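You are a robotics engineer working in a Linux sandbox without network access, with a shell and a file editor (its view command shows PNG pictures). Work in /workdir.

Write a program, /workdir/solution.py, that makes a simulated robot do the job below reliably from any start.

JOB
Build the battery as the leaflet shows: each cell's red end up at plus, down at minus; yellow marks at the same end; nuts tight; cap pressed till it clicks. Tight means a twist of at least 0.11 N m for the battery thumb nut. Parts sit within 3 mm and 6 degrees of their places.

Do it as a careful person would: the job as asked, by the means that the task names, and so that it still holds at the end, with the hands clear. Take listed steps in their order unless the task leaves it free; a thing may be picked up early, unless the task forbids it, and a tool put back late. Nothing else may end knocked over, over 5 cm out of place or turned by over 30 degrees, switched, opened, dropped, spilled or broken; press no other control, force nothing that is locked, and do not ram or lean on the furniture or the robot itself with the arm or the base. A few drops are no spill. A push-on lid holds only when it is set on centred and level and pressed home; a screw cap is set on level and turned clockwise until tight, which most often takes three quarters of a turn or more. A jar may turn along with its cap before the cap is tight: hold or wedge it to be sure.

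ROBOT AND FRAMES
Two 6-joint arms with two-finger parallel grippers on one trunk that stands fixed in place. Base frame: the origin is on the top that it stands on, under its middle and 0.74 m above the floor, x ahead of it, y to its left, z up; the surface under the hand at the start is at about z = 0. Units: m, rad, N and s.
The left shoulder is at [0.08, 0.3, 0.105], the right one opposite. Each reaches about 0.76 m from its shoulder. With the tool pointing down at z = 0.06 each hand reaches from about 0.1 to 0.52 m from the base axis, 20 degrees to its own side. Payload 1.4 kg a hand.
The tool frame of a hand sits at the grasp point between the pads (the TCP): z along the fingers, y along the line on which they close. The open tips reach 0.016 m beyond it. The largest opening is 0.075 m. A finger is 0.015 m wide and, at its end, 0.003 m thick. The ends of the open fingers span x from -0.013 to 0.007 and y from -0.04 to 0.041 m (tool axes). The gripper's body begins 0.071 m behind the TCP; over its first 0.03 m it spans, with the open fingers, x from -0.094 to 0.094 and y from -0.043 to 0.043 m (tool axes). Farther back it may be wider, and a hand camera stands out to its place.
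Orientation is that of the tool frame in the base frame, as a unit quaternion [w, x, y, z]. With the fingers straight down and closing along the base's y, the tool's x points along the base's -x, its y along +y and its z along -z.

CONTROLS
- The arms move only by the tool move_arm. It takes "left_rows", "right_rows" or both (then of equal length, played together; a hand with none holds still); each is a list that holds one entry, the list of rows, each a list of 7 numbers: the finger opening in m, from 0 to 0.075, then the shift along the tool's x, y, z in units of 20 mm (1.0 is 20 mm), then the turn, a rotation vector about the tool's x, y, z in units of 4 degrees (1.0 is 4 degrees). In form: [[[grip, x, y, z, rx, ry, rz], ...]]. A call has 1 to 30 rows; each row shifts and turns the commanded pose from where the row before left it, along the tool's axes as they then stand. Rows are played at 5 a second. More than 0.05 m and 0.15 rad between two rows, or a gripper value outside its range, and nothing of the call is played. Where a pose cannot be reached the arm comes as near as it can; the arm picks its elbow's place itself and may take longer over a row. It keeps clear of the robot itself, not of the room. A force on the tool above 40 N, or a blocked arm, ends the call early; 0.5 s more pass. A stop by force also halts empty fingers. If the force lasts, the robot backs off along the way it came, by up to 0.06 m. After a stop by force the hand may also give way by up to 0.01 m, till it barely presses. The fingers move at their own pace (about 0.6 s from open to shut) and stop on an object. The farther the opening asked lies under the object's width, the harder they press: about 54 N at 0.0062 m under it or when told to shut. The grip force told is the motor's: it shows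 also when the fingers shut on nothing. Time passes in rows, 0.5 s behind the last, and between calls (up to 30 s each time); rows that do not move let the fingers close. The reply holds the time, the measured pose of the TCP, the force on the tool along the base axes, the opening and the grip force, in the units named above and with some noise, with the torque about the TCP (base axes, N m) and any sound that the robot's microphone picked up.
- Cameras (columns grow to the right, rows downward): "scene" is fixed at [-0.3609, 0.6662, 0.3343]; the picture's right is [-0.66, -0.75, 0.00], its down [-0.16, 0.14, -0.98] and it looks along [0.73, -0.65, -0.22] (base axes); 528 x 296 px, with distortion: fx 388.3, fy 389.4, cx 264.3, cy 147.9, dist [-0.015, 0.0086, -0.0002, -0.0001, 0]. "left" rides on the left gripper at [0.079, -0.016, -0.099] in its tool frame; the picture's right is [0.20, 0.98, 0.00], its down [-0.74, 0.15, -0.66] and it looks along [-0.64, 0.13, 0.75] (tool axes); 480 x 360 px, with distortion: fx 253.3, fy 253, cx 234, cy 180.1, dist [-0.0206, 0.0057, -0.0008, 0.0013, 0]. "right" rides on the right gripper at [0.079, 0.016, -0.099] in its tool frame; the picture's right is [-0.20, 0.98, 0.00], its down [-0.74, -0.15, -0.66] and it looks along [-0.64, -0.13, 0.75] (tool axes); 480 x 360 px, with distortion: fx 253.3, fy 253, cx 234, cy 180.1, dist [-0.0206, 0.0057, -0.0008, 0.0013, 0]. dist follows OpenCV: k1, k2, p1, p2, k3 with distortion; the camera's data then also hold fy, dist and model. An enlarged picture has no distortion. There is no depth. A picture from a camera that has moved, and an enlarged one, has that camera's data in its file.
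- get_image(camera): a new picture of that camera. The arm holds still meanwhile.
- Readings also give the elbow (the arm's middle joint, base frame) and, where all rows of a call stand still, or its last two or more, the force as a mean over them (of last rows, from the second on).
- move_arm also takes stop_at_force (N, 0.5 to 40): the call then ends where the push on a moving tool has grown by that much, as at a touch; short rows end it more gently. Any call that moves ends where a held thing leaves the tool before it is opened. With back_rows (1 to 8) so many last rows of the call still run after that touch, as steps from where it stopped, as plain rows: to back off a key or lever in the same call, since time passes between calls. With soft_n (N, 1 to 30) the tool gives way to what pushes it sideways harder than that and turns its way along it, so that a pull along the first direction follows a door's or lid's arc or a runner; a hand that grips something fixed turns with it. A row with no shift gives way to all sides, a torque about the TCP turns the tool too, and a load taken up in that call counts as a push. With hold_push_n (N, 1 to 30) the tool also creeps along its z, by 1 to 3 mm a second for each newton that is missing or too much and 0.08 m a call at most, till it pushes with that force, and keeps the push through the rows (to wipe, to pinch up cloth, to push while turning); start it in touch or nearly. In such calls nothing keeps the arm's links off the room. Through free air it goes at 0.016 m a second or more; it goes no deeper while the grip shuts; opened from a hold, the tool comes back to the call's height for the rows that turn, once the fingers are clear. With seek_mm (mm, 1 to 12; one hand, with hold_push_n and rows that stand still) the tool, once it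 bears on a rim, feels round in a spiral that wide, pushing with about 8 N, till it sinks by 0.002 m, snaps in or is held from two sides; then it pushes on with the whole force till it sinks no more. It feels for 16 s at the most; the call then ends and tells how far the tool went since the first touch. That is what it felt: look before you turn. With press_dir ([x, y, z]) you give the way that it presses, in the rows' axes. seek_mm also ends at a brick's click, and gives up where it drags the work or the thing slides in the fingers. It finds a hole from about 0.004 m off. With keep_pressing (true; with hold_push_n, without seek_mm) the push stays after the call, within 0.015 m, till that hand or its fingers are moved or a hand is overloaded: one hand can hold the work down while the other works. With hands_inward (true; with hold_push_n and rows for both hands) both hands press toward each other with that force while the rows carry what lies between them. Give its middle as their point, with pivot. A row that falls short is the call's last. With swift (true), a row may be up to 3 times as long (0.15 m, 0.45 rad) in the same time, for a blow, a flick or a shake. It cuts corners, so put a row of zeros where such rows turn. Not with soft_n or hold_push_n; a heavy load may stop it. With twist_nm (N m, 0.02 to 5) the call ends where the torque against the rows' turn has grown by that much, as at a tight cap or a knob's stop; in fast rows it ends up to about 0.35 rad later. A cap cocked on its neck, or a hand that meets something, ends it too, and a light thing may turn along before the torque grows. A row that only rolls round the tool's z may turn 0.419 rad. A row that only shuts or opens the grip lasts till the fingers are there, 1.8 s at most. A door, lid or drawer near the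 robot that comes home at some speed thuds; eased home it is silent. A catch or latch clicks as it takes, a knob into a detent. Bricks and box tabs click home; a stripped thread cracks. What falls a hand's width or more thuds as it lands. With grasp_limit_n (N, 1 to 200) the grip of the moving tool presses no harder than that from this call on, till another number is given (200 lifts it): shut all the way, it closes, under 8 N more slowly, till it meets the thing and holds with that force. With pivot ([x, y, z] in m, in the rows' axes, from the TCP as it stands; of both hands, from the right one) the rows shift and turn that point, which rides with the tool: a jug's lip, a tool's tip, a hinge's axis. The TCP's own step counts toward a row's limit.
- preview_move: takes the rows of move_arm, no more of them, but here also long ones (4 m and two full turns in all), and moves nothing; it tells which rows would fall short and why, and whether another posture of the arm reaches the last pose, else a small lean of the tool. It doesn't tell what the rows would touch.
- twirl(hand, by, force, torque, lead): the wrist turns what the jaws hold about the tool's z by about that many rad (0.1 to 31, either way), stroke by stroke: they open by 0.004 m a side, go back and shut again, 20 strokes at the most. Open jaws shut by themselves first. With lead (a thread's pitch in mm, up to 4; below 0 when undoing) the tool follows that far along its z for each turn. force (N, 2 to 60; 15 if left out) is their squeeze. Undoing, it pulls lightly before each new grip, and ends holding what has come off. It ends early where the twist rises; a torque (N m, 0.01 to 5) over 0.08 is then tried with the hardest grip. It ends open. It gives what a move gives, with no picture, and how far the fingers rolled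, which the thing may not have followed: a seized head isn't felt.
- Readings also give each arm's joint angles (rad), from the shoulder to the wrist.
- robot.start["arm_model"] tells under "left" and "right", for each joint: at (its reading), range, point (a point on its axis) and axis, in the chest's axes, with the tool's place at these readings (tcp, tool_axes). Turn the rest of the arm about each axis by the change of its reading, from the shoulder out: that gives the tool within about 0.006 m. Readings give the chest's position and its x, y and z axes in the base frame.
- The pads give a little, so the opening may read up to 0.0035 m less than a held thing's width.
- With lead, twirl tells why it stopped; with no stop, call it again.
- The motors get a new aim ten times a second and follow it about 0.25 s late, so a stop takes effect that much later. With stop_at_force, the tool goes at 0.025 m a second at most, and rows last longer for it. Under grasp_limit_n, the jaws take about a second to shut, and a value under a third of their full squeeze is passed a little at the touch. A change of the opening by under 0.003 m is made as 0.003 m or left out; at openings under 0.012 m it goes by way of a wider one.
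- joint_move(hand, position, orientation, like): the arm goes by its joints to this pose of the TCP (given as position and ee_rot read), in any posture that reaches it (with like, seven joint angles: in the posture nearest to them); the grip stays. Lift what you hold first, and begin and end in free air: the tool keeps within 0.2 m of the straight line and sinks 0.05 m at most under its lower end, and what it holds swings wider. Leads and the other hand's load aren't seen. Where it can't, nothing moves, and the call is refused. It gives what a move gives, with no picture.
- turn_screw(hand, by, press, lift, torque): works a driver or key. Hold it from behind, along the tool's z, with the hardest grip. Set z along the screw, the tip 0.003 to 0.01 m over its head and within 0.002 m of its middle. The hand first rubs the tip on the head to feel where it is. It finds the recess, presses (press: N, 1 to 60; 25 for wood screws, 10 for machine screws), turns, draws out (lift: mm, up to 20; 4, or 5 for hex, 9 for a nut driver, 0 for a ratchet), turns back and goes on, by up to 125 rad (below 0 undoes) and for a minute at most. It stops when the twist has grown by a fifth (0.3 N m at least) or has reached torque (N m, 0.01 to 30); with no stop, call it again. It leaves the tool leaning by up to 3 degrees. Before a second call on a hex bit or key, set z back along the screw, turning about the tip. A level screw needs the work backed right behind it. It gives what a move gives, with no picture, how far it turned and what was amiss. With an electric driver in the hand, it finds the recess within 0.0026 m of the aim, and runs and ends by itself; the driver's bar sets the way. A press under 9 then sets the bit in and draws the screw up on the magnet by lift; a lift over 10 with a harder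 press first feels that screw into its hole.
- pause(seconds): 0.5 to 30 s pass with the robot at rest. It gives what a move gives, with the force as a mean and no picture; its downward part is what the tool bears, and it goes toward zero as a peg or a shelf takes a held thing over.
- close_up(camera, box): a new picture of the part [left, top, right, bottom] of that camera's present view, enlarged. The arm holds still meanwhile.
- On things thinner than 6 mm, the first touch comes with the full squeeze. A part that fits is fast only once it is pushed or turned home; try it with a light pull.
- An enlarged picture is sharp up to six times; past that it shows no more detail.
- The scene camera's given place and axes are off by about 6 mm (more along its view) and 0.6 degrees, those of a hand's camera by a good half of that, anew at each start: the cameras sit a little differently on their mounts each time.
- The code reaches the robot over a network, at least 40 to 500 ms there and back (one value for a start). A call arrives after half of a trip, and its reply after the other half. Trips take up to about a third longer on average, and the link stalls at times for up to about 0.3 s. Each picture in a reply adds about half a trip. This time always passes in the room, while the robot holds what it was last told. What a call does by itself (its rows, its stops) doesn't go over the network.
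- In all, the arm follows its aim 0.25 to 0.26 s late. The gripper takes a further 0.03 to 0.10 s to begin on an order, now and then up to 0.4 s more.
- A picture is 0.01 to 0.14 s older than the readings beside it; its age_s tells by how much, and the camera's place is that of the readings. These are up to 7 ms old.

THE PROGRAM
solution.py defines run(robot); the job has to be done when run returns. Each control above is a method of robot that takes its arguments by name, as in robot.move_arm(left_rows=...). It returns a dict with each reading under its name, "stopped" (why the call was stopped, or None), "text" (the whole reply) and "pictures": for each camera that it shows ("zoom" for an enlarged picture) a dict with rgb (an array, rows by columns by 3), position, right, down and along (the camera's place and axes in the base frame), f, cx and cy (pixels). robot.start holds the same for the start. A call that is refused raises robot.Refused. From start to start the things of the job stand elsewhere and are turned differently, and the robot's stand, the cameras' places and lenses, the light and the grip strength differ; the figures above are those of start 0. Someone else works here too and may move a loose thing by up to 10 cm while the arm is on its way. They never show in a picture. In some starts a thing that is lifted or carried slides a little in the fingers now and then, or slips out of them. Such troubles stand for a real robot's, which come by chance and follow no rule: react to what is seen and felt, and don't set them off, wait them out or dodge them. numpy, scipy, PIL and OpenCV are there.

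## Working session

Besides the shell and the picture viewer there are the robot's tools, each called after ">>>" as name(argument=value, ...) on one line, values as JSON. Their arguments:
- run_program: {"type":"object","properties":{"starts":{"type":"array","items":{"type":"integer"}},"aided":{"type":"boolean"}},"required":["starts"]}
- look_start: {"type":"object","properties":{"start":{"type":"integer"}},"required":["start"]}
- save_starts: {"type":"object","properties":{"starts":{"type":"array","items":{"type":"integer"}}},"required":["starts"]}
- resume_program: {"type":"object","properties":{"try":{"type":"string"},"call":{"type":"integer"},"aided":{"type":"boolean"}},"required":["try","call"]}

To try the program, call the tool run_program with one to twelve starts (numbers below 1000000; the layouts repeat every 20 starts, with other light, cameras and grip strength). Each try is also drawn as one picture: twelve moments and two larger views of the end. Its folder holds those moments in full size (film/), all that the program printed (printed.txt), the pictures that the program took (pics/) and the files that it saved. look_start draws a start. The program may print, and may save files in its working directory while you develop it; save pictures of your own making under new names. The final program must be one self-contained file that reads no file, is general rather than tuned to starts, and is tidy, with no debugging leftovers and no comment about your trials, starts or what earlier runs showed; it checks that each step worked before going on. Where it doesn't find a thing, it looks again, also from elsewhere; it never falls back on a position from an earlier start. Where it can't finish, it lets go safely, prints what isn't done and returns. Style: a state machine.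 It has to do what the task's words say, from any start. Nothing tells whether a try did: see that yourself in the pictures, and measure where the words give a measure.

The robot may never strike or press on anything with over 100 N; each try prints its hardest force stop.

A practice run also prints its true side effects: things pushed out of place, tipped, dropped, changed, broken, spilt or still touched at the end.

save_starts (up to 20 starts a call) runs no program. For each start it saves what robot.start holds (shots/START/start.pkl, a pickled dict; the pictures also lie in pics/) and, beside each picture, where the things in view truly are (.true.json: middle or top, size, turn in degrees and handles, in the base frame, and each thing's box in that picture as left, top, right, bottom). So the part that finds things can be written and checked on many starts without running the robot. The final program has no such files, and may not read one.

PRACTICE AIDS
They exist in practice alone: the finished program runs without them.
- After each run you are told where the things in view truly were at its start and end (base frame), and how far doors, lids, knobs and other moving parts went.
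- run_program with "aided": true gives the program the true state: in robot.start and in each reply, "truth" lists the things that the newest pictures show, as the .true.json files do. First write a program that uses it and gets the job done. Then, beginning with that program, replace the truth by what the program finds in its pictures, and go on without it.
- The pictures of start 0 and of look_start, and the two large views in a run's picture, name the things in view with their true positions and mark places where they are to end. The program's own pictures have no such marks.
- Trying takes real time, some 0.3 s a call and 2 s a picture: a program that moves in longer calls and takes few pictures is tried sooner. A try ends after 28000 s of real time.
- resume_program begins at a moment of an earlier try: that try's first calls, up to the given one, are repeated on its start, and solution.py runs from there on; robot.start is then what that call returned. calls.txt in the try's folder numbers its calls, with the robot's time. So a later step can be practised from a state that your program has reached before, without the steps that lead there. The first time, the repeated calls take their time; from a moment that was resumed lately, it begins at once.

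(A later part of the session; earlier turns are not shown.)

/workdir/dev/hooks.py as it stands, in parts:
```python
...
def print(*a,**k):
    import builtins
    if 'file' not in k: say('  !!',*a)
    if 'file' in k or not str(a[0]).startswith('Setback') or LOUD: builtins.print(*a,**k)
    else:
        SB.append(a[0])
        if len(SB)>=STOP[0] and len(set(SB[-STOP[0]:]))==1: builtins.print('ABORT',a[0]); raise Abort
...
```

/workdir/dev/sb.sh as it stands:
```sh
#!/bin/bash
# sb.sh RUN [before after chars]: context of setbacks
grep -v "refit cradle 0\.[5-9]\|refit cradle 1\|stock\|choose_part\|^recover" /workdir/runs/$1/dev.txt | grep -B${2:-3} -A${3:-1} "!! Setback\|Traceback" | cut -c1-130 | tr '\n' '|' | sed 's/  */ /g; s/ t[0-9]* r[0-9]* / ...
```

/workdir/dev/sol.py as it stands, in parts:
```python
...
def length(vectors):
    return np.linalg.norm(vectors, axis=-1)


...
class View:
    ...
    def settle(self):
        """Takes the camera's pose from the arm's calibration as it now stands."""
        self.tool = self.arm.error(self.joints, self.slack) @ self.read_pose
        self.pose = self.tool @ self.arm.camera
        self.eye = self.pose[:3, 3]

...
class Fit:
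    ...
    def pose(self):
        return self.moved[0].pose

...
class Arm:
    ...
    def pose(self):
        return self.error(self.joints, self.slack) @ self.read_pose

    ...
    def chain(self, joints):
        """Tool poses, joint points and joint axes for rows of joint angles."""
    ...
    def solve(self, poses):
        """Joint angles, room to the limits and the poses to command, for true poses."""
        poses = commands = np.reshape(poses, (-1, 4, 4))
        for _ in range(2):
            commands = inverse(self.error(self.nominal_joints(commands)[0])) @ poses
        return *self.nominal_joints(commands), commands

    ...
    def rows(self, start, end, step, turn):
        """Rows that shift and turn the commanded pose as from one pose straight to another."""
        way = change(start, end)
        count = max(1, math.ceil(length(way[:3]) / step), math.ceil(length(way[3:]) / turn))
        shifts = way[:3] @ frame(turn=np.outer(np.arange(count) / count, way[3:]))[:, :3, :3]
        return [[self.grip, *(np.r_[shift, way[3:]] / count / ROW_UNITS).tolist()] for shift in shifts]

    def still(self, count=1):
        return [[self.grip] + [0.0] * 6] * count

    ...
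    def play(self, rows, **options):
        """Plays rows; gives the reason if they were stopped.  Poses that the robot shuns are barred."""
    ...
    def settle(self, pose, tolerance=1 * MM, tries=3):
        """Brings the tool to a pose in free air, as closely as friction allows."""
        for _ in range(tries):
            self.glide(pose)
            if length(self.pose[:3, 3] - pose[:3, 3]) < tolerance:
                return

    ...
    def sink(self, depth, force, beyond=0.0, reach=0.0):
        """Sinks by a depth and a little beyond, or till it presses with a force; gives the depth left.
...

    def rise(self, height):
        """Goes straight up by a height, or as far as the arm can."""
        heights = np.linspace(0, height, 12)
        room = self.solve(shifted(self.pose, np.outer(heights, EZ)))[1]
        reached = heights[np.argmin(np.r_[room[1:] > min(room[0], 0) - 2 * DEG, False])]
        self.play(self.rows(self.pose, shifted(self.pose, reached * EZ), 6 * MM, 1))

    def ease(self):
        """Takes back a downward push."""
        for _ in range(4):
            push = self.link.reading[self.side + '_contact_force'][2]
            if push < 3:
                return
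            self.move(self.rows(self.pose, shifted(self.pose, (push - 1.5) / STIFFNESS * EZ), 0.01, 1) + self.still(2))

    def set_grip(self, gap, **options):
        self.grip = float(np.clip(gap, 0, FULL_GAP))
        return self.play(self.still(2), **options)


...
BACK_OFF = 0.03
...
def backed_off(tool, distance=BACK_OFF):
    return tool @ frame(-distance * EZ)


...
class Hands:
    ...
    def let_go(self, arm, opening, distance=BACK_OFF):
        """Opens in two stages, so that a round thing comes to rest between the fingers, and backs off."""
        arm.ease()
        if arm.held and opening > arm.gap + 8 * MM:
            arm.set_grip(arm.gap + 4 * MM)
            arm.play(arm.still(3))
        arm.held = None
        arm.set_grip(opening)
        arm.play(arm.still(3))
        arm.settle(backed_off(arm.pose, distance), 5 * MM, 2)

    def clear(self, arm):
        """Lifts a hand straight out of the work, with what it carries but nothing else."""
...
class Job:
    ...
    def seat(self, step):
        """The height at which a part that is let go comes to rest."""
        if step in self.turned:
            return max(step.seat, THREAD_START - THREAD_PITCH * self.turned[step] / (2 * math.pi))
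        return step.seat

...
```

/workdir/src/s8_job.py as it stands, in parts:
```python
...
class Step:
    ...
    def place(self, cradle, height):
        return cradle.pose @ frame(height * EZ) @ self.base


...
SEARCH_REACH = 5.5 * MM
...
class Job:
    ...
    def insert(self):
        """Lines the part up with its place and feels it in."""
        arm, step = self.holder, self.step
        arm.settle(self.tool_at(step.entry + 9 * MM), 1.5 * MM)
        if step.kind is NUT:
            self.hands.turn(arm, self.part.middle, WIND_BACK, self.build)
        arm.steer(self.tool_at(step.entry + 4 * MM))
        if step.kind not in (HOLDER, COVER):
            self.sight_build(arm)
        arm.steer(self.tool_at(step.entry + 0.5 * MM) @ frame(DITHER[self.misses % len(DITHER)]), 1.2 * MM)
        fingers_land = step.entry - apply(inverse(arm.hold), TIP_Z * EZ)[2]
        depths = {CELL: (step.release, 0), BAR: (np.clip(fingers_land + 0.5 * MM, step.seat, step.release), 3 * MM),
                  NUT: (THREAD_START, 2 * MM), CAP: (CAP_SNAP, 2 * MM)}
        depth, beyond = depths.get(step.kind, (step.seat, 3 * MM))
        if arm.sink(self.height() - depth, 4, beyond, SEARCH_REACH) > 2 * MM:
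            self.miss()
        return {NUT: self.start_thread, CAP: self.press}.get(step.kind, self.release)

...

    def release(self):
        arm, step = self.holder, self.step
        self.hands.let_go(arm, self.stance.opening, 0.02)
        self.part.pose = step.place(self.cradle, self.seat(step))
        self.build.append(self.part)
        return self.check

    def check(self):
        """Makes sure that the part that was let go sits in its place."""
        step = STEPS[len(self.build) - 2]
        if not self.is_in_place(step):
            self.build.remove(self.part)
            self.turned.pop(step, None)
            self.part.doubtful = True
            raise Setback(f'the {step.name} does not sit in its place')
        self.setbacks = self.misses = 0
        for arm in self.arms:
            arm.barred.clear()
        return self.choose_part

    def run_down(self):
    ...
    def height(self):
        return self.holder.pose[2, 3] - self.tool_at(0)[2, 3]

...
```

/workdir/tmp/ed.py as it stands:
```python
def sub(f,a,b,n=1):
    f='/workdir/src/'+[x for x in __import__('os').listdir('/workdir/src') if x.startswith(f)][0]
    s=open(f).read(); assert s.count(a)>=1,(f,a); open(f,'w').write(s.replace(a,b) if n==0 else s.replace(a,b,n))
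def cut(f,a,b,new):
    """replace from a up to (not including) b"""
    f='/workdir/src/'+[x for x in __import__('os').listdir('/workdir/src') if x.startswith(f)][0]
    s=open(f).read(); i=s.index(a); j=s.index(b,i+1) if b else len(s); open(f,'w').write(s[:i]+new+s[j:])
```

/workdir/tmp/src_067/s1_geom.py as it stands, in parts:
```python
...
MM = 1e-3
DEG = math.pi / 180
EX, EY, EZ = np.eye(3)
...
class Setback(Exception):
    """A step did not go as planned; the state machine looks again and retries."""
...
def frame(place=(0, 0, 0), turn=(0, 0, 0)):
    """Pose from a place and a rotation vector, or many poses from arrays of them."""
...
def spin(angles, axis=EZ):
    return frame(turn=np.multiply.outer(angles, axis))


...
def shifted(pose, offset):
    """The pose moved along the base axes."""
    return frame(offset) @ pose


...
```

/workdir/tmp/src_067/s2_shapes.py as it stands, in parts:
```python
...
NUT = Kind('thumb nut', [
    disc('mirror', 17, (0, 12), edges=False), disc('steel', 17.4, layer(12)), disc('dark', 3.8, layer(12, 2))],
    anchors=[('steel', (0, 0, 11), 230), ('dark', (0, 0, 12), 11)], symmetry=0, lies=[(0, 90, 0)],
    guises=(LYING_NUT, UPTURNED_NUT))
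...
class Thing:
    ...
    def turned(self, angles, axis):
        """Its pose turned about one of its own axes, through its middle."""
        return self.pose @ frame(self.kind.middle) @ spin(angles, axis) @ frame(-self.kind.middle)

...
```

```bash
cd /workdir; for r in 141 142 145 147 156; do echo == $r; dev/sb.sh 067_start$r 6 2 2200; done
```

```text
== 141
 #553 hold holder 0.93 n364 [-0.8, -0.3, -1.4] [-0.1, -0.5, 0.0] |insert #555| spiral True 1 [-0.4, -0.7, -1.6, -0.7]| spiral True 1 [-1.1, 0.2, -2.7, -0.9]| spiral True 1 [-0.8, 0.3, -1.6, -2.9]| sink left 2.1 F 0.6| !! the top holder did not go in.|carry #586| plan top holder l0(31,9)|--| plan dust cap r1(19,6) l0(19,6) l0(27,10)| #1648 hold cap 0.95 n22 [0.3, 0.7, -0.0] [-0.4, -0.1, -0.0] | sink left -1.6 F 3.8|take #1660| plan dust cap l0(19,6) l0(27,10)| #1664 refit cap 0.00 n7 [0.7, 12.1, -1.1] [-1.0, -0.3, -6.8] wide| !! the dust cap is no longer where it was.|examine #1668| #1674 examined [176.0, 141.0, 6.0] dust cap 1.00 at [176.0, 141.0, 7.0] lean 1|

== 142
release #592|check #595| #597 refit holder 0.97 n379 [-0.0, 0.0, 0.1] [0.1, -0.3, -0.1] |take #597| plan link bar l2(14,-6) l0(27,19)| #600 refit bar 0.85 n60 [0.2, -2.1, -2.0] [-68.8, 5.2, -3.7] wide| !! the link bar lies otherwise than was thought.|take #601| plan link bar r16(30,-17) r15(22,11) l0(22,11) l0(27,19)|--|release #669|check #673| #675 refit bar 0.98 n44 [0.5, -0.3, 0.5] [-2.0, -0.8, -0.5] |right #675| way link bar r12/11(14,-7) r49/11(24,10)| #679 refit bar 0.73 n70 [0.7, 5.0, 2.5] [13.5, -10.2, 2.5] wide| !! the link bar lies otherwise than was thought.|examine #680| #685 examined [143.0, -59.0, 6.0] link bar 0.90 at [142.0, -69.0, 7.0] lean 1|--| bed 2.17 |tighten #1433| creep 0.46 STOP|tighten #1456| creep 0.24 STOP|tighten #1476|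 !! the left arm has no room to turn.|tighten #1486| creep 0.66 STOP|

== 145
 run 4.05 | run 4.05 | run 4.03 |take #1126| plan thumb nut r2(42,-26) r0(23,6) l0(23,6) l0(24,14)| #1130 refit nut 1.00 n61 [-2.4, 1.0, 1.1] [9.0, 14.9, 0.1] wide| !! the thumb nut lies otherwise than was thought.|take #1131| plan thumb nut r11(42,-26) r30(23,6) l0(23,6) l0(24,14)|--| sink left -0.8 F 3.0| #1650 hold cap 0.88 n24 [0.8, 0.7, 0.2] [0.0, 0.1, -0.1] | gauge -1.0 F 3.0|insert #1653| spiral False 10 [1.9, 0.2, -0.4, 2.5]| sink left 6.0 F 4.2| !! the dust cap did not go in.|carry #1677| plan dust cap l0(31,11)|

== 147
 #138 hold cell 1.00 n89 [-0.2, -1.0, 0.0] [-0.4, -0.4, 0.0] |insert #140| spiral True 1 [-0.2, 0.4, -3.5, -0.7]| spiral True 1 [-0.4, 0.4, -1.9, 1.5]| spiral True 1 [-0.5, -0.3, -1.5, 0.2]| sink left 2.0 F -0.3| !! the cell 1 did not go in.|carry #165| plan cell l1(29,10)|--|check #701| #703 refit bar 0.97 n60 [0.5, 0.2, 0.5] [0.1, -6.2, -0.3] | #707 refit bar 0.97 n37 [0.4, -0.2, -0.0] [1.5, -0.7, 0.2] |take #707| plan link bar l1(13,-17) l0(31,12)| #710 refit bar 0.93 n98 [-0.7, 1.6, 0.4] [0.7, 0.2, 0.1] | !! the left arm was kept from its goal.|take #712| plan link bar l1(13,-17) l0(31,12)| #715 refit bar 0.70 n98 [-1.0, 0.3, 0.9] [-2.5, 1.7, 0.7] wide| !! the left arm was kept from its goal.|take #717| plan link bar r15(13,-17) r15(17,4) l0(17,4) l0(31,12)|--| plan link bar r16(17,4) l0(17,4) l0(31,12)| #736 hold bar 0.97 n36 [-0.4, -0.6, -0.2] [0.5, -0.2, -0.5] | sink left -0.9 F 1.9|take #750| plan link bar l0(17,4) l0(31,12)| #754 refit bar 0.00 n69 [0.0, 0.0, 0.0] [0.0, 0.0, 0.0] wide| !! the link bar is no longer where it was.| #764 examined [265.0, 32.0, 0.0] link bar 0.87 at [265.0, 28.0, 6.0] lean 0|take #764|

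== 156
survey #0|calibrate #15| !! the left camera has seen too little of the cradle.|survey #25|calibrate #40|--| plan cell r60(19,-10) r30(27,-39) r30(27,-39) r60(31,-27) r0(31,-27) r0(33,-17)| #190 refit cell 0.92 n79 [-0.3, 2.0, 1.2] [0.1, 0.4, 0.1] | #199 hold cell 1.00 n118 [0.4, 0.9, -1.1] [0.5, 0.1, -0.7] |carry #199| plan cell r30(27,-39) r30(27,-39) r60(31,-27) r0(31,-27) r0(33,-17)| #200 move_arm {} {'stopped': 'stopped in row 28 (right hand): the held thing left the tool; the commanded pose is now the measu| !! the right arm was stopped in row 28 (right hand): the held thing left the tool; the commanded pose is now the measur| !! the cell has slipped out of the fingers.| #213 examined [258.0, -508.0, 0.0] cell 0.63 at [245.0, -527.0, 13.0] lean 91|take #213|--| sink left -1.2 F 2.9| #1590 hold cap 0.88 n25 [-0.1, 1.0, -0.0] [0.4, 0.1, 0.1] | gauge -1.0 F 2.9|insert #1592| spiral False 10 [1.9, -1.9, 0.2, 0.6]| sink left 5.7 F 5.4| !! the dust cap did not go in.|carry #1617| plan dust cap r0(30,-17)|
```

```bash
cd /workdir; sed -n 215,579p src/s5_room.py
```

```text
        focal, centre, size = arm.lens
        in_tool = apply(inverse(tools), points)
        local = apply(inverse(arm.camera), in_tool)
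        pixels = focal * local[..., :2] / np.maximum(local[..., 2:], 1e-3) + centre
        share = cast(arm.camera[:3, 3], in_tool.reshape(-1, 3), [(frame(), hand_hulls(arm.gap))])[0]
        return (np.all((pixels > 8) & (pixels < size - 8), axis=-1) & (share.reshape(len(tools), -1) > 1)).mean(1)

    def unhidden(self, eye, points, skip):
        bodies = [(thing.pose, thing.kind.bulk) for thing in self.room.besides(*skip)]
        return cast(eye, points, bodies)[0] > 0.97

    def viewpoints(self, arm, points, distances, count=3000):
        """Random postures, high over the work, from which the arm's camera sees the points."""
        focal, centre, size = arm.lens
        tilts = RANDOM.normal(size=(count, 3)) * (0.45, 0.45, 0)
        tools = frame(turn=tilts) @ spin(RANDOM.uniform(0, 2 * math.pi, count)) @ DOWN
        pixels = RANDOM.uniform((0.15, 0.1), (0.85, 0.5), (count, 2)) * size
        rays = unit(np.c_[(pixels - centre) / focal, np.ones(count)]) * RANDOM.uniform(*distances, (count, 1))
        tools[:, :3, 3] = points.mean(0) - (tools[:, :3, :3] @ apply(arm.camera, rays)[..., None])[..., 0]
        tools = tools[tools[:, 2, 3] > CLUTTER_TOP + TIP_Z + self.room.doubt]
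        joints, room, _ = arm.solve(tools)
        keep = (room > 2 * JOINT_MARGIN) & (np.abs(joints[:, 4] - math.pi / 2) < 1.1)
        if keep.any():
            gaps, lows, _ = self.room.arm_clearance(arm, joints[keep])
            keep[keep] = (self.room.is_roomy(gaps) & (lows > CLUTTER_TOP + self.room.doubt)
                          & (self.framed(arm, tools[keep], points) > 0.95))
        return joints[keep], apply(tools[keep], arm.camera[:3, 3])

    def look(self, points, skip=(), arms=None, near=0.3, avoid=(), wider=0.0):
        """An enlarged picture of some points; an arm moves if no camera sees them well.

        Avoid lists places of the camera that the new one should differ from.
        """
        arms = [arm for arm in arms or self.arms if not arm.held]
        middle = points.mean(0)

        def faults(eyes):
            sight = eyes - middle
            repeats = sum(np.maximum(unit(sight) @ unit(eye - middle) - 0.6, 0) for eye in avoid)
            return 12 * np.maximum(length(sight) - near, 0) + 10 * np.maximum(0.75 - unit(sight)[:, 2], 0) + 12 * repeats

        options = []
        for arm in arms:
            eye = apply(arm.pose, arm.camera[:3, 3])
            if self.framed(arm, arm.pose[None], points)[0] > 0.95:
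                options.append((faults(eye[None])[0], arm, None, eye))
        if not any(option[0] < 0.5 and self.unhidden(option[3], points, skip).mean() > 0.85 for option in options):
            for arm in arms:
                joints, eyes = self.viewpoints(arm, points, (0.16, max(near, length(middle - arm.foot))))
                costs = 0.5 + faults(eyes) + length((joints - arm.joints) * JOINT_WEIGHTS)
                options += [(costs[k], arm, joints[k], eyes[k]) for k in np.argsort(costs)[:25]]
        if not options:
            return None
        _, arm, joints, _ = min(options,
                                key=lambda option: option[0] - 8 * self.unhidden(option[3], points, skip).mean())
        if joints is not None:
            self.room.give_way_to(arm)
            self.room.travel(arm, joints)
        return self.shoot(arm, np.r_[points, around(middle, wider)])

    def floor_map(self, test, height=0.0, favour=1):
        """From above, from -1 to 1: how surely the points at a height show where a test of the picture holds."""
        votes, total = np.zeros((2, *FLOOR_GRID.shape[:2]), np.float32)
        for view in self.wide_views:
            view.settle()
            match, seen = view.look_up(test(view), FLOOR_GRID + height * EZ)
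            weight = seen * (0.3 * view.eye[2] / length(view.eye - FLOOR_GRID) ** 2) ** 2
            votes += weight * np.where(match, favour, -1)
            total += weight * np.where(match, favour, 1)
        return votes / (total + 5e-3)

    def map_fixtures(self):
        """Finds the leaflet, with the wall behind it, and the two trays."""
        green = self.green = self.floor_map(View.shows_table)
        beige = np.minimum(-green, 0.75 + 0.25 * self.floor_map(View.shows_tray))
        low = (self.floor_map(View.shows_table, 0.12) > 0.1) | (FLOOR_GRID[..., 0] < 0.15)
        tall = np.where(low, -1, -self.floor_map(View.shows_table, 0, 3)).astype(np.float32)
        printed = self.floor_map(View.shows_print, 0.06, 2)
        unshaded = (0.5 / np.maximum(length(FLOOR_GRID), 0.5)).astype(np.float32) ** 3
        stand = match_on_floor(tall + 0.5 * printed, -tall * unshaded, (LEAFLET_DEPTH, 0.42),
                               np.arange(-60, 61, 2) * DEG, open_behind=True)
        self.room.screens = [Thing(LEAFLET, stand @ frame(-LEAFLET_DEPTH / 2 * EX, -LEAFLET_SLOPE * EY)),
                             Thing(WALL, stand @ frame(LEAFLET_DEPTH / 2 * EX))]
        self.room.things = self.room.besides(*self.room.screens, *self.room.of_kind(KIT_TRAY, CELL_TRAY))
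        for screen in self.room.screens:
            beige[screen.distance(FLOOR_GRID) < 0] = -1
        for kind in (KIT_TRAY, CELL_TRAY):
            tray = Thing(kind, match_on_floor(beige, green, 2 * kind.high[:2], np.arange(0, 180, 3) * DEG))
            beige[tray.distance(FLOOR_GRID) < 0.01] = -1
            self.room.things.append(tray)

    def recognise(self, view, kind):
        """Things of a kind in a picture, leaving out the known ones and the leaflet's drawings."""
        known = self.room.besides()
        found = detect(view, kind, known, self.room.landing, self.room.doubt)
        solid = [thing for thing in known if thing.kind is not (CELL_TRAY if kind is CELL else KIT_TRAY)]
        return [thing for thing in found if not any(thing.overlaps(other) for other in solid)]

    def calibrate(self, arm, cradle, count):
        """Shows the cradle to an arm's camera from postures that differ as much as they can."""
        self.room.give_way_to(arm)
        visited, used = [arm.joints], 0
        for _ in range(2 * count):
            outline = apply(cradle.pose, CRADLE.corners)
            joints, eyes = self.viewpoints(arm, outline, (0.2, max(0.35, length(cradle.middle - arm.foot))))
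            if not len(joints):
                break
            novelty = length(joints[:, None] - np.array(visited)).min(1) - 0.25 * length(joints - arm.joints)
            best = next((k for k in np.argsort(-novelty) if unit(eyes[k] - cradle.middle)[2] > 0.45
                         and self.unhidden(eyes[k], outline, [cradle]).mean() > 0.8), 0)
            visited.append(joints[best])
            self.room.travel(arm, joints[best])
            view = self.shoot(arm, around(cradle.middle, 0.075 + 0.03 / (1 + used)))
            used += self.learn(view, cradle)
            self.shoot(arm)
            if used == count:
                return
        if used < count / 2:
            raise Setback(f'the {arm.side} camera has seen too little of the cradle')

    def learn(self, view, cradle):
        for sighted in detect(view, CRADLE, [], on_level, 0.05)[:1]:
            fit = Fit([sighted], [view], [], frame(sighted.middle), spread(15, 5), (1.5, 1, 0.6))
            if fit.support > 0.6 and self.calibration.update(view, fit):
                cradle.pose = self.calibration.cradle_pose(self.calibration.state)
                return True
        return False

    def search_spots(self, focus):
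        """Places on the table within reach, those nearest to the points of the focus first."""
        spots = FLOOR_GRID[::10, ::10].reshape(-1, 3) + 0.012 * EZ
        reach = np.min([length(spots - arm.foot) for arm in self.arms], axis=0)
        spots = spots[(reach > 0.08) & (reach < 0.7) & (spots[:, 0] > -0.1) & (length(spots) > 0.07)]
        for thing in self.room.besides(*self.room.of_kind(KIT_TRAY, CELL_TRAY)):
            spots = spots[thing.distance(spots) > 0]
        return spots[np.argsort(length(spots[:, None] - np.array(focus)).min(1))]

    def sweep(self, focus, size=0.035):
        """Pictures that cover the table bit by bit, starting at the focus, for things up to a size."""
        spots = self.search_spots(focus)
        while len(spots):
            view = self.look(around(spots[0], size), near=0.36, wider=3 * size)
            covered = np.arange(len(spots)) == 0
            if view:
                yield view
                seen = self.unhidden(view.eye, spots, []) & (length(spots - view.eye) < 0.5)
                for offset in around(np.zeros(3), 0.63 * size):
                    seen &= view.look_up(view.free, spots + offset)[1]
                covered |= seen
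            spots = spots[~covered]

    def refit_trays(self):
        for tray in self.room.of_kind(KIT_TRAY, CELL_TRAY):
            outline = apply(tray.pose, tray.kind.bulk[0].rim)
            views = sorted(self.wide_views, key=lambda view: -view.look_up(view.free, outline)[1].mean()
                           / length(view.eye - tray.middle))[:5]
            fit = Fit([tray], views, self.room.besides(tray), tray.pose, spread((15, 15, 0.2), (0.1, 0.1, 6)),
                      (12, 8, 5, 3, 2))
            if fit.support > 0.4:
                fit.accept()

    def lacking(self):
        return [kind for kind, count in PARTS.items() if len(self.room.of_kind(kind)) < count]

    def note_parts(self, view, doubtful=False):
        """Adds the missing parts that a picture shows, once an enlarged one bears them out."""
        for kind in self.lacking():
            for sighted in self.recognise(view, kind):
                if kind not in self.lacking() or sum(sighted.overlaps(other) for other in self.mirages) > 1:
                    continue
                close = self.shoot(view.arm, around(sighted.middle, kind.radius + 0.01))
                found = self.recognise(close, kind)
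                if found and found[0].merit > SURE.get(kind, 0.55):
                    thing = found[0]
                    thing.doubtful = doubtful or lean(thing.pose) > 0.5 or any(map(thing.overlaps, self.mirages))
                    self.room.things.append(thing)

    def unexplained(self, view, kind):
        """Places where a kind's telling colour shows although nothing that is known has it there."""
        colour, _, area = kind.anchors[0]
        known, similar = self.room.besides(), likeness(PALETTE, colour) > 0.3
        for middle, pixels in view.blobs(colour):
            ray = view.ray(middle)
            if ray[2] < -0.25:
                floor = on_level(view.eye, ray)
                share = cast(view.eye, floor[None], [(thing.pose, thing.kind.bulk) for thing in known])[0][0]
                spot = view.eye + min(share, 1) * (floor - view.eye)
                gaps = [solid.distance(apply(inverse(thing.pose), spot)) for thing in known
                        for solid in thing.kind.solids if similar[solid.colour] or thing in self.room.screens]
                if min(gaps) > 5 * MM and 0.15 < pixels * (view.project(spot)[1] / view.focal) ** 2 / area < 3.5:
                    yield spot

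    def examine(self, kind, spot, skip=()):
        """The thing near a spot, be it upright, leaning or fallen over, as looks from several sides show it."""
        others, views = self.room.besides(*skip), []
        for _ in range(4 if kind is CAP else 3):
            view = self.look(around(spot, kind.radius), skip, near=0.24, avoid=[view.eye for view in views],
                             wider=1.5 * kind.radius + 0.01)
            views += [view] if view else []
        if len(views) < 2:
            return None
        likely = [guess for view in views for guess in guesses(view, kind, self.room.landing)]
        if kind is NUT:
            likely += [(score, Thing(kind, pose).turned(math.pi, EY)) for score, pose in likely]
        else:
            likely += tumbled(views, kind, spot, others)
        things = [Thing(kind, pose) for score, pose in likely if score > 0.5]
        things = [thing for thing in things if length(thing.middle - spot) < kind.radius + 0.02]
        for thing in things:
            thing.merit = fit_from_all_sides(views, thing, others)
        best = max((thing for thing in things if thing.merit > 0.37 and self.room.has_space_for(thing, skip)),
                   key=lambda thing: thing.merit, default=None)
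        if best and kind is CAP:
            self.find_slot(views, best)
        return best

    @staticmethod
    def find_slot(views, cap):
        """Turns the cap's pose about its length, so that its slot is where a face is dark inside, or is not seen."""
        poses = cap.turned(np.arange(4) * 90 * DEG, EY)
        scores = 0.02 * poses[:, 2, 2]
        for view in views:
            (slot, seen), (lip, _) = (view.look_up(view.features[..., 2], apply(poses, points))
                                      for points in (CAP_SLOT, CAP_LIP))
            shown = (poses[:, :3, 2] @ unit(cap.middle - view.eye) > 0.25) & seen.all(1)
            scores += shown * (np.median(lip, axis=1) - np.median(slot, axis=1) - 0.12)
        cap.pose = poses[scores.argmax()]

    def search(self, focus, kinds, pictures=70, examinations=0):
        """Looks over the table, from the focus outward, till no part of the kinds is missing."""
        examined = []
        for number, view in enumerate(self.sweep(focus)):
            self.note_parts(view, examinations > 0)
            for kind in kinds if examinations else ():
                for spot in self.unexplained(view, kind):
                    is_new = all(length(spot - other) > 0.025 for other in examined)
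                    if is_new and len(examined) < examinations and kind in self.lacking():
                        examined.append(spot)
                        self.room.things += filter(None, [self.examine(kind, spot)])
            if number == pictures or not set(kinds) & set(self.lacking()):
                return

    def refit(self, view, things, pivot, tight, loose):
        """Corrects the pose of a rigid group, with more leeway if that suits far better; gives the fit's support."""
        others = self.room.besides(*things)
        fit = Fit(things, [view], others, pivot, tight, (3, 2, 1.2, 0.8, 0.6))
        if fit.support < 0.75:
            wide = Fit(things, [view], others, pivot, loose, (8, 5, 3, 2, 1, 0.6))
            if wide.support > max(fit.support + 0.12, 0.65):
                fit = wide
        if fit.support < 0.4 or fit.count < 20:
            return 0.0
        fit.accept()
        return fit.support

    def forget(self, thing):
        self.room.things.remove(thing)
        self.mirages.append(thing)

    def track(self, arm, thing):
        """Brings a loose thing's pose up to date from where the camera is; forgets it if it has gone."""
        view = self.shoot(arm, around(thing.middle, thing.kind.radius + 0.01))
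        float_height = apply(thing.pose, thing.kind.hull)[:, 2].min() - self.room.landing(thing.middle, -EZ)[2]
        if abs(float_height) < 3 * MM:
            thing.pose = shifted(thing.pose, -float_height * EZ)
        support = self.refit(view, [thing], frame(thing.middle), spread((2.5, 2.5, 0.35), (0.7, 0.7, 4)),
                             spread((6, 6, 2), 10))
        if support > 0.7 or support > 0.5 and view.colour_score(thing.kind, thing.pose[None])[0] > 0.45:
            if thing.kind is COVER:
                self.find_window(view, thing)
            return
        self.forget(thing)
        self.note_parts(self.shoot(arm))
        raise Setback(f'the {thing.kind.name} is no longer where it was')

    @staticmethod
    def find_window(view, cover):
        """Turns the cover's pose end for end if its window, which is not blue, shows at the other end."""
        poses = cover.pose @ spin(np.array([0, math.pi]))
        blue, seen = view.look_up(view.colour_map(COLOUR_INDEX['blue']), apply(poses, COVER.solids[1].skin(MM)[0]))
        here, there = ((blue > 0.1) * seen).sum(1) / np.maximum(seen.sum(1), 1)
        if seen.mean(1).min() > 0.5 and there < here - 0.2:
            cover.pose = poses[1]

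    def measure_hold(self, arm):
        """Measures how a thing sits between the fingers: as it was gripped, unless it has plainly slid."""
        thing = arm.held
        view = self.shoot(arm, around(thing.middle, thing.kind.radius + 0.005))
        others, pads = self.room.besides(thing), view.tool @ frame((TIP_Z - 6 * MM) * EZ)
        loose = spread((3, 1.5, 4), (1.5, 12, 1.5))
        thing.pose = view.tool @ arm.first_hold
        fit = Fit([thing], [view], others, pads, spread((0.6, 1.5, 0.45), 0.8), (3, 2, 1.2, 0.8, 0.6))
        has_slid = length(fit.step[[0, 2]]) > 2 * MM
        if has_slid or fit.support < 0.75:
            slides = RANDOM.normal(size=(1500, 2, 3)) * spread((5, 0, 6), (0, 20, 0)).reshape(2, 3)
            poses = pads @ frame(slides[:, 0], slides[:, 1]) @ inverse(pads) @ thing.pose
            likely = poses[view.colour_score(thing.kind, poses, 1 * MM).argmax()]
            wide = max((Fit([Thing(thing.kind, pose)], [view], others, pads, loose, (6, 4, 3, 2, 1, 0.6))
                        for pose in (thing.pose, fit.pose, likely)), key=lambda fit: fit.credit)
            if wide.support > 0.55 and wide.credit > fit.support + (-0.05 if has_slid else 0.12):
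                fit, arm.first_hold = wide, inverse(view.tool) @ wide.pose
        if fit.support > 0.3:
            arm.hold = inverse(view.tool) @ fit.pose
        arm.note_reading()
        return fit

    def ground_follows(self, before, thing, foot):
        """Whether the ground at a gripped thing's foot has gone with the hand since an earlier picture."""
        after = self.shoot(before.arm, around(foot, 0.04))
        motion = after.tool @ inverse(before.tool)
        spots = foot + np.mgrid[-30:31, -30:31, :1].reshape(3, -1).T * MM
        shades, seen = before.look_up(before.rgb, spots)
        seen &= cast(before.eye, spots, [(thing.pose, thing.kind.bulk)])[0] > 1
        seen &= cast(after.eye, spots, [(motion @ thing.pose, thing.kind.bulk)])[0] > 1
        later, shown = after.look_up(after.rgb, np.stack([spots, apply(motion, spots)]))
        stayed, followed = np.abs(later - shades)[:, seen & shown.all(0)].sum((1, 2))
        return followed < 0.85 * stayed

    def gauge_hold(self, arm, drop):
        """Moves a held thing along the line of sight to where a touch has shown it to be, lower by a drop."""
        sight = arm.held.middle - apply(arm.pose, arm.camera[:3, 3])
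        arm.hold = arm.first_hold = inverse(arm.pose) @ shifted(arm.held.pose, -sight * drop / sight[2])
        arm.note_reading()

    def track_build(self, view, build):
        """Brings the pose of the cradle, with all that is on it, up to date; gives whether it was made out."""
        cradle = build[0]
        level = frame(cradle.pose[:3, 3] * (1, 1, 0), heading(cradle.pose) * EZ) @ inverse(cradle.pose)
        for thing in build:
            thing.pose = level @ thing.pose
        height, tilt = (0.15, 0.1) if view.arm.held and view.arm.held.kind in (HOLDER, COVER) else (0.8, 0.4)
        return self.refit(view, build, frame(cradle.middle), spread((2, 2, height), (tilt, tilt, 2)),
                          spread((8, 8, height), (tilt, tilt, 8))) > 0.5

    def follow_build(self, arm, build, axis, angle):
        """Like track_build, where the build may have gone along with a turn of the hand by up to an angle."""
        others = self.room.besides(*build)
        view = self.shoot(arm, apply(build[0].pose, CRADLE.corners))

        def support(motion):
            moved = [Thing(thing.kind, motion @ thing.pose) for thing in build]
            return Fit(moved, [view], others, frame(moved[0].middle), spread((4, 4, 1), (0.4, 0.4, 4)),
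                       (4, 2, 1)).support

        motion = max(turned_about(axis, np.arange(0, angle + 3 * DEG, 7 * DEG)), key=support)
        for thing in build:
            thing.pose = motion @ thing.pose
        return self.track_build(view, build)

    def find_build(self, build):
        """Searches for the cradle, with all that is on it, round where it was."""
        cradle = build[0]
        places = [(thing.kind, inverse(cradle.pose) @ thing.pose) for thing in build]
        whole = Kind('battery', [solid.placed(pose) for kind, pose in places for solid in kind.solids], [], by_top=True)
        whole.anchors = [(colour, apply(pose, spot), area) for kind, pose in places
                         for colour, spot, area in kind.anchors if kind is not NUT and pose[2, 2] > 0]
        for _, view in zip(range(12), self.sweep([cradle.middle], 0.09)):
            for found in detect(view, whole, self.room.besides(*build), on_level, self.room.doubt):
                motion = found.pose @ inverse(cradle.pose)
                for thing in build:
                    thing.pose = motion @ thing.pose
                return
        raise Setback('the cradle was not found again')
```

```bash
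cd /workdir; cat tmp/ed.py; grep -n "ROD_TOP =\|ROD_TOP," src/s2_shapes.py | head -3; cat dev/hooks.py | cut -c1-220
```

```text
def sub(f,a,b,n=1):
    f='/workdir/src/'+[x for x in __import__('os').listdir('/workdir/src') if x.startswith(f)][0]
    s=open(f).read(); assert s.count(a)>=1,(f,a); open(f,'w').write(s.replace(a,b) if n==0 else s.replace(a,b,n))
def cut(f,a,b,new):
    """replace from a up to (not including) b"""
    f='/workdir/src/'+[x for x in __import__('os').listdir('/workdir/src') if x.startswith(f)][0]
    s=open(f).read(); i=s.index(a); j=s.index(b,i+1) if b else len(s); open(f,'w').write(s[:i]+new+s[j:])
180:ROD_X, ROD_TOP, CRADLE_TOP = 52, 96, 32


# ---- dev only
import pickle, time, os, sys, traceback, functools
np.set_printoptions(precision=4,suppress=True,linewidth=200)
LOGF=open('dev.txt','w'); T0=time.time(); REC=[None]
def say(*a): print(*a,file=LOGF,flush=True)
def r1(v,s=MM,d=1): return np.round(np.asarray(v)/s,d).tolist()
class Rec:
    def __init__(s,robot,n0=0): s.r=robot; s.log=[('start',{},robot.start)]; s.start=robot.start; s.Refused=robot.Refused; s.truth=None; s.n=n0; s.views=[]; REC[0]=s
    def __getattr__(s,n):
        if n.startswith('__'): raise AttributeError(n)
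        def f(**k):
            s.n+=1
            try: r=getattr(s.r,n)(**k)
            except s.Refused as e:
                s.log.append((n,k,{'refused':str(e)})); say('  REFUSED',s.n,e); raise
            s.log.append((n,k,r)); s.truth=r.get('truth',s.truth)
            opts={a:b for a,b in k.items() if not a.endswith('_rows') and a not in('camera','box')}
            extra={a:b for a,b in r.items() if b and not a.startswith(('left','right','chest')) and a not in('t','pictures','truth','text')}
            if 'torque grew' in str(extra): extra={}
            if extra or (opts and list(opts) not in (['stop_at_force'],['twist_nm'])): say('   #%d'%s.n,n,opts,str(extra)[:330])
            return r
        return f
    def save(s): pickle.dump(s.log,open('log.pkl','wb'))
KINDS={k.name:k for k in globals().copy().values() if isinstance(k,Kind)}
class Pk(pickle.Pickler):
    def persistent_id(s,o):
        if isinstance(o,Kind): return ('kind',o.name)
        if isinstance(o,Rec): return ('rec',)
        if isinstance(o,Step): return ('step',STEPS.index(o))
        if isinstance(o,View): return ('none',)
        if isinstance(o,type) and globals().get(o.__name__) is o: return ('class',o.__name__)
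class Upk(pickle.Unpickler):
    def persistent_load(s,p): return KINDS[p[1]] if p[0]=='kind' else STEPS[p[1]] if p[0]=='step' else REC[0] if p[0]=='rec' else globals()[p[1]] if p[0]=='class' else None
def dump(o,f):
    with open(f,'wb') as h: Pk(h,protocol=4).dump(o)
def wrap(cls,name,before=None,after=None):
    f=getattr(cls,name)
    @functools.wraps(f)
    def g(*a,**k):
        if before: before(*a,**k)
        r=f(*a,**k)
        if after: after(r,*a,**k)
        return r
    setattr(cls,name,g)
def print(*a,**k):
    import builtins
    if 'file' not in k: say('  !!',*a)
    if 'file' in k or not str(a[0]).startswith('Setback') or LOUD: builtins.print(*a,**k)
    else:
        SB.append(a[0])
        if len(SB)>=STOP[0] and len(set(SB[-STOP[0]:]))==1: builtins.print('ABORT',a[0]); raise Abort
class Abort(BaseException): pass
LOUD=0; SB=[]; STOP=[5]
def _state(name):
    def before(job):
        rec=REC[0]
        say('%s #%d t%.0f r%.0f'%(name,rec.n,job.link.reading['t'],time.time()-T0),job.step.name if 0<len(job.build)<=len(STEPS) and name in('choose_part',) else '')
        if name not in('survey',):
            os.makedirs('ck',exist_ok=True); rd=job.link.reading; job.link.reading=None; gr=job.eyes.green; job.eyes.green=(gr*100).astype(np.int8); tr=job.__dict__.pop('state',None)
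            dump((job,name),'ck/%d.pkl'%rec.n); job.link.reading=rd; job.eyes.green=gr
            if tr: job.state=tr
    wrap(Job,name,before)
FITS=[]
wrap(Fit,'__init__',after=lambda r,f,*a,**k: FITS.append(f) or (len(FITS)>20 and FITS.pop(0)))
def _refit(r,eyes,view,things,pivot,*sp):
    f=FITS[-1]; say('   #%d refit %s %.2f n%d'%(REC[0].n,things[0].kind.name.split()[-1],r,f.count),r1(f.step[:3]),r1(f.step[3:6],DEG),'wide' if len(FITS)>1 and FITS[-2].things is things else '')
    REC[0].views.append((REC[0].n,things[0].kind.name,view.tool.copy(),view.pose.copy(),view.arm.gap,[(t.kind.name,t.pose.copy(),t in things) for t in eyes.room.things]))
wrap(Eyes,'refit',after=_refit)
wrap(Planner,'plan',after=lambda w,p,t,g,**k: say('   plan',t.kind.name,' '.join('%s%.0f(%.0f,%.0f)'%(x.arm.side[0],180-lean(x.tool)/DEG,*x.place.pose[:2,3]*100) for x in w)))
wrap(Eyes,'search',after=lambda r,e,*a,**k: say('   stock',' '.join('%s(%.0f,%.0f,%.0f)%.2f'%(t.kind.name.split()[-1],*t.middle/MM,getattr(t,"merit",0)) for t in e.room.things),'lacking',[k.name for k in e.lacking()]))
RESUME=None
def run(robot):
    for n in [n for n,f in vars(Job).items() if n in STATES]: _state(n)
    rec=Rec(robot,RESUME[1] if RESUME else 0)
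    try:
        if RESUME:
            import io,base64,zlib
            job,name=Upk(io.BytesIO(zlib.decompress(base64.b64decode(RESUME[2])))).load(); job.link.reading=robot.start; job.eyes.wide_views=[]; job.__dict__.setdefault('put_off',[]); job.__dict__.setdefault('bedded',set
            job.run(getattr(job,RESUME[0] or name))
        else: job=Job(rec); job.run()
    except Abort: pass
    except Exception: say(traceback.format_exc()); print('CRASH')
    finally: __import__('builtins').print(len(SB),'setbacks'); rec.save(); pickle.dump(rec.views,open('views.pkl','wb')); say('end #%d r%.0f'%(rec.n,time.time()-T0))
STATES='examine right prise survey place_cradle calibrate take_stock choose_part take carry insert recover tighten press check finish give_up release start_thread run_down bed_down gauge'.split()
def _sink(r,arm,*a,**k): say('   sink left',r1(r),'F',arm.link.reading[arm.side+'_contact_force'][2])
wrap(Arm,'sink',after=_sink)
def _fr0(arm,*a):
    SP[:]=[arm,arm.pose,[]]
def _fr1(r,arm,*a):
    say('   spiral',r,len(SP[2])-1,SP[2][:-1] if SPV else SP[2][-2]); SP[0]=None
SP=[None]*3; SPV=0
wrap(Arm,'feel_round',_fr0,_fr1)
wrap(Arm,'move',after=lambda r,arm,*a: SP[0] is arm and SP[2].append(r1(arm.pose[:3,3]-SP[1][:3,3])+[arm.link.reading[arm.side+'_contact_force'][2]]))
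wrap(Eyes,'gauge_hold',before=lambda e,arm,d: say('   gauge',r1(d),'F',arm.link.reading[arm.side+'_contact_force'][2]))
def _stroke(r,h,arm,axis,stroke,*a):
    if stroke is not WIND_BACK: say('   ','creep' if stroke is CREEP else 'bed' if stroke is BED else 'run',round(r[0],2),'STOP' if r[1] else '')
wrap(Hands,'turn',after=_stroke)
def _hold(f,eyes,arm):
    say('   #%d hold %s %.2f n%d'%(REC[0].n,arm.held.kind.name.split()[-1],f.support,f.count),r1(f.step[:3]),r1(f.step[3:6],DEG),'' if f.things[0] is arm.held else 'slid')
    view=VIEW[0]; REC[0].views.append((REC[0].n,arm.held.kind.name,view.tool.copy(),view.pose.copy(),arm.gap,[(t.kind.name,t.pose.copy(),t is arm.held) for t in eyes.room.things]))
wrap(Eyes,'measure_hold',after=_hold)
VIEW=[None]
wrap(Eyes,'shoot',after=lambda v,*a,**k: VIEW.__setitem__(0,v))
def _desc(t): return t and '%s %.2f at %s lean %.0f'%(t.kind.name,t.merit,r1(t.middle,d=0),lean(t.pose)/DEG)
wrap(Eyes,'examine',after=lambda t,e,k,spot,*a: say('   #%d examined'%REC[0].n,r1(spot,d=0),_desc(t)))
wrap(Planner,'way_to_right',after=lambda w,p,t: say('   way',t.kind.name,' '.join('%s%.0f/%.0f(%.0f,%.0f)'%(x.arm.side[0],180-lean(x.tool)/DEG,x.width/MM,*x.place.pose[:2,3]*100) for x in w)))
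```

```bash
cd /workdir/tmp; cat > e70.py <<'E'
from ed import *
cut('s4','    def rise(self, height):','    def ease(self):','''    def reachable(self, pose):
        """A pose, or at the edge of reach the same one with the hand leaned as little as it must be."""
        leans = np.outer(np.arange(0, 21, 2), (1, -1)).ravel() * DEG
        poses = frame(pose[:3, 3]) @ spin(leans, self.chain(self.joints)[2][0, 1]) @ frame(-pose[:3, 3]) @ pose
        room = self.solve(poses)[1]
        return poses[np.argmax(room > min(room.max(), 2 * DEG) - 1 * DEG)]

    def rise(self, height):
        self.play(self.rows(self.pose, self.reachable(shifted(self.pose, height * EZ)), 6 * MM, 0.08))

''')
sub('s7','arm.settle(backed_off(arm.pose, distance), 5 * MM, 2)','arm.settle(arm.reachable(backed_off(arm.pose, distance)), 5 * MM, 2)')
sub('s8','''        if arm.sink(self.height() - depth, 4, beyond, SEARCH_REACH) > 2 * MM:
''','''        if arm.sink(self.height() - depth, 4, beyond, SEARCH_REACH) > (4 if step.kind is NUT else 2) * MM:
''')
cut('s8','    def release(self):','        self.setbacks = self.misses = 0','''    def release(self):
        self.unchecked = True
        self.hands.let_go(self.holder, self.stance.opening, 0.02)
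        return self.check

    def check(self):
        """Makes sure that the part that was let go sits in its place."""
        step = self.step
        self.build.append(self.part)
        try:
            is_in_place = self.is_in_place(step)
        finally:
            self.build.remove(self.part)
        self.unchecked = False
        if not is_in_place:
            self.turned.pop(step, None)
            self.part.doubtful = True
            raise Setback(f'the {step.name} does not sit in its place')
        self.build.append(self.part)
''')
E
grep -n "def is_in_place" -A3 ../src/s8_job.py; grep -n "class Thing" -A40 ../src/s2_shapes.py | head -70; grep -n "def spin" -A6 ../src/s1_geom.py
```

```text
396:    def is_in_place(self, step):
397-        """Whether a part on the build shows at its place, from where the hand is or else from elsewhere."""
398-        arm, part, tried = self.stance.arm, self.build[STEPS.index(step) + 1], []
399-        for _ in range(4):
250:class Thing:
251-    def __init__(self, kind, pose):
252-        self.kind, self.pose = kind, pose
253-        self.merit, self.doubtful = 0.0, False
254-
255-    @property
256-    def middle(self):
257-        return apply(self.pose, self.kind.middle)
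258-
259-    @property
260-    def solids(self):
261-        return self.kind.guise(self.pose).solids
262-
263-    @property
264-    def has_fallen(self):
265-        return self.kind is not CELL and lean(self.pose) > 50 * DEG
266-
267-    def turned(self, angles, axis):
268-        """Its pose turned about one of its own axes, through its middle."""
269-        return self.pose @ frame(self.kind.middle) @ spin(angles, axis) @ frame(-self.kind.middle)
270-
271-    def distance(self, points):
272-        local = apply(inverse(self.pose), points)
273-        return np.min([solid.distance(local) for solid in self.kind.bulk], axis=0)
274-
275-    def overlaps(self, other):
276-        core = (self.kind.hull + self.kind.middle) / 2
277-        return other.distance(apply(self.pose, core)).min() < 0
278-
279-
280-# A finger by height: the tool's z, its back and front edge in x, and its thickness.
281-FINGER = np.array([(16, -6, 7, 3), (7, -13, 7, 4.6), (-13, -32, 7, 7), (-33, -55, 7, 13),
282-                   (-55, -100, 7, 21)]) * MM
283-TIP_Z = FINGER[0, 0]
284-FULL_GAP = 0.075
285-
286-
287-def hand_hulls(gap):
288-    """The fingers and the gripper's body, as they hide things from the hand's camera."""
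289-    hulls = []
290-    for hand in (1, -1):
48:def spin(angles, axis=EZ):
49-    return frame(turn=np.multiply.outer(angles, axis))
50-
51-
52-def inverse(pose):
53-    return np.linalg.inv(pose)
54-
```

```bash
cd /workdir/tmp; python3 - <<'E'
s=open('e70.py').read()
s=s[:s.index("cut('s8','    def release")].replace("sub('s7','arm.settle(backed_off(arm.pose, distance), 5 * MM, 2)','arm.settle(arm.reachable(backed_off(arm.pose, distance)), 5 * MM, 2)')\n","")
s+='''
cut('s7','    def let_go(self','    def clear(self',\'\'\'    @staticmethod
    def open(arm, opening):
        """Opens in two stages, so that a round thing comes to rest between the fingers."""
        arm.ease()
        if arm.held and opening > arm.gap + 8 * MM:
            arm.set_grip(arm.gap + 4 * MM)
            arm.play(arm.still(3))
        arm.held = None
        arm.set_grip(opening)
        arm.play(arm.still(3))

    @staticmethod
    def back_off(arm, distance):
        arm.settle(arm.reachable(backed_off(arm.pose, distance)), 5 * MM, 2)

    def let_go(self, arm, opening, distance=BACK_OFF):
        self.open(arm, opening)
        self.back_off(arm, distance)

\'\'\')
cut('s8','    def release(self):','            self.build.remove(self.part)',\'\'\'    def release(self):
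        arm, step = self.holder, self.step
        self.hands.open(arm, self.stance.opening)
        self.part.pose = step.place(self.cradle, self.seat(step))
        self.build.append(self.part)
        self.unchecked = step
        self.hands.back_off(arm, 0.02)
        return self.check

    def check(self):
        """Makes sure that the part that was let go sits in its place."""
        step = self.unchecked
        is_in_place, self.unchecked = self.is_in_place(step), None
        if not is_in_place:
\'\'\')
sub('s8','self.part = self.stance = None','self.part = self.stance = self.unchecked = None')
sub('s8',"""        return self.carry if self.holder else self.choose_part
""","""        if self.unchecked:
            return self.check
        return self.carry if self.holder else self.choose_part
""")
sub('s8','            if tried:\\n','            if tried or length(arm.pose[:3, 3] - part.middle) > 0.1:\\n')
sub('s8','except Setback as setback:\\n                print(f\\'Setback: {setback}.\\')\\n                self.setbacks += 1','except (Setback, ArithmeticError, LookupError, ValueError) as setback:\\n                print(f\\'Setback: {setback}.\\')\\n                self.setbacks += 1')
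'''
open('e70.py','w').write(s)
E
python3 e70.py; cd ..; diff -r tmp/src_067 src | grep '^[<>]' | cut -c1-140 | head -90; cat build.sh; cat dev/drop.py
```

```text
>     def reachable(self, pose):
>         """A pose, or at the edge of reach the same one with the hand leaned as little as it must be."""
>         leans = np.outer(np.arange(0, 21, 2), (1, -1)).ravel() * DEG
>         poses = frame(pose[:3, 3]) @ spin(leans, self.chain(self.joints)[2][0, 1]) @ frame(-pose[:3, 3]) @ pose
>         room = self.solve(poses)[1]
>         return poses[np.argmax(room > min(room.max(), 2 * DEG) - 1 * DEG)]
> 
<         """Goes straight up by a height, or as far as the arm can."""
<         heights = np.linspace(0, height, 12)
<         room = self.solve(shifted(self.pose, np.outer(heights, EZ)))[1]
<         reached = heights[np.argmin(np.r_[room[1:] > min(room[0], 0) - 2 * DEG, False])]
<         self.play(self.rows(self.pose, shifted(self.pose, reached * EZ), 6 * MM, 1))
>         self.play(self.rows(self.pose, self.reachable(shifted(self.pose, height * EZ)), 6 * MM, 0.08))
<     def let_go(self, arm, opening, distance=BACK_OFF):
<         """Opens in two stages, so that a round thing comes to rest between the fingers, and backs off."""
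>     @staticmethod
>     def open(arm, opening):
>         """Opens in two stages, so that a round thing comes to rest between the fingers."""
<         arm.settle(backed_off(arm.pose, distance), 5 * MM, 2)
> 
>     @staticmethod
>     def back_off(arm, distance):
>         arm.settle(arm.reachable(backed_off(arm.pose, distance)), 5 * MM, 2)
> 
>     def let_go(self, arm, opening, distance=BACK_OFF):
>         self.open(arm, opening)
>         self.back_off(arm, distance)
<         self.part = self.stance = None
>         self.part = self.stance = self.unchecked = None
<             except Setback as setback:
>             except (Setback, ArithmeticError, LookupError, ValueError) as setback:
<         if arm.sink(self.height() - depth, 4, beyond, SEARCH_REACH) > 2 * MM:
>         if arm.sink(self.height() - depth, 4, beyond, SEARCH_REACH) > (4 if step.kind is NUT else 2) * MM:
<         self.hands.let_go(arm, self.stance.opening, 0.02)
>         self.hands.open(arm, self.stance.opening)
>         self.unchecked = step
>         self.hands.back_off(arm, 0.02)
<         step = STEPS[len(self.build) - 2]
<         if not self.is_in_place(step):
>         step = self.unchecked
>         is_in_place, self.unchecked = self.is_in_place(step), None
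>         if not is_in_place:
>         if self.unchecked:
>             return self.check
<             if tried:
>             if tried or length(arm.pose[:3, 3] - part.middle) > 0.1:
#!/bin/bash
# build.sh            -> tidy solution ; build.sh extra.py ... -> with dev hooks and extras
cd /workdir
cat src/s*.py > dev/sol.py
if [ $# -eq 0 ]; then cp dev/sol.py solution.py; else cat dev/sol.py dev/hooks.py "$@" > solution.py; fi
python3 -m py_compile solution.py
TN={CELL:'round cell',BAR:'link bar',BLOCK:'terminal block',NUT:'battery thumb nut',CAP:'dust cap'}
def _truth(t,e,k,spot,*a):
    T=[x for x in REC[0].truth or [] if x['name']==TN.get(k)]
    if T: x=min(T,key=lambda x:length(np.array(x['centre'])-spot)); say('      truth',r1(x['centre'],d=0),'tilt',x.get('tilt'))
wrap(Eyes,'examine',after=_truth)
def run(robot):
    for n in [n for n,f in vars(Job).items() if n in STATES]: _state(n)
    rec=Rec(robot); job=Job(rec); rng=np.random.default_rng(int(robot.start['left_position'][2]*1e4)+int(robot.start['pictures']['left']['f']*10))
    def until(state,end,most=4):
        n=0
        while state!=end:
            try: state=state()
            except Setback as s:
                say('  !! Setback:',s); n+=1; state=job.recover
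                if n>=most: return False
            if state==job.give_up: return False
        return True
    try:
        until(job.survey,job.choose_part); job.cradle_placed=True; res=[]
        for kind in [NUT,CAP,BLOCK,BAR,NUT,CAP,NUT,CAP]:
            if time.time()-T0>900: break
            step=next(s for s in STEPS if s.kind is kind); Job.step=property(lambda s:step); job.rightings=0
            if not until(job.choose_part,job.carry): res.append(kind.name+' first take failed'); job.hands.clear(job.arms[0]); job.hands.clear(job.arms[1]); continue
            arm,part=job.holder,job.part
            try:
                job.hands.clear(arm)
                near=[t.middle for t in job.room.of_kind(CRADLE,CELL_TRAY,KIT_TRAY)]
                for _ in range(500):
                    p=near[rng.integers(3)]*(1,1,0)+rng.normal(size=3)*(.05,.05,0)+rng.uniform(.12,.15)*EZ+(kind is CELL)*.04*EZ
                    T=frame(p)@frame(turn=np.r_[rng.normal(size=2)*.5,0])@spin(rng.uniform(0,6.3))@DOWN
                    (q,),(room,),_=arm.solve(T)
                    if room>.1 and (job.room.arm_clearance(arm,q)[0]>.015).all(): break
                job.hands.go(arm,T)
            except Setback as s: say('  !! drop move',s)
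            arm.held=None; arm.set_grip(.05); arm.play(arm.still(6)); job.room.things.remove(part); part.pose=shifted(part.pose,-part.middle[2]*EZ)
            job.put_off+=job.room.of_kind(kind); HID=job.room.of_kind(kind); say('DROP',kind.name,'#%d'%rec.n,r1(part.middle,d=0))
            t0=job.link.reading['t']; ok=until(job.choose_part,job.carry); T=[x for x in rec.truth or [] if x['name']==TN[kind]]; x=min(T,key=lambda x:length(np.array(x['centre'])-job.part.middle),default={}); res.append('%s %s %.0fs tilt %s/%.0f'%(kind.name.split()[-1],'other' if job.part in HID else 'ok' if ok else 'FAIL',job.link.reading['t']-t0,x.get('tilt'),lean(job.part.pose)/DEG)); say('RESULT',res[-1])
            try:
                for a in job.arms: job.hands.clear(a)
                if job.holder: job.hands.set_down(job.planner.put_aside(job.holder))
            except Setback as s: say('  !! aside',s); break
            job.put_off=[job.part]
        print(res)
    except Exception: say(traceback.format_exc()); print('CRASH',traceback.format_exc()[-300:])
    finally: rec.save(); pickle.dump(rec.views,open('views.pkl','wb')); say('end #%d r%.0f'%(rec.n,time.time()-T0))
```

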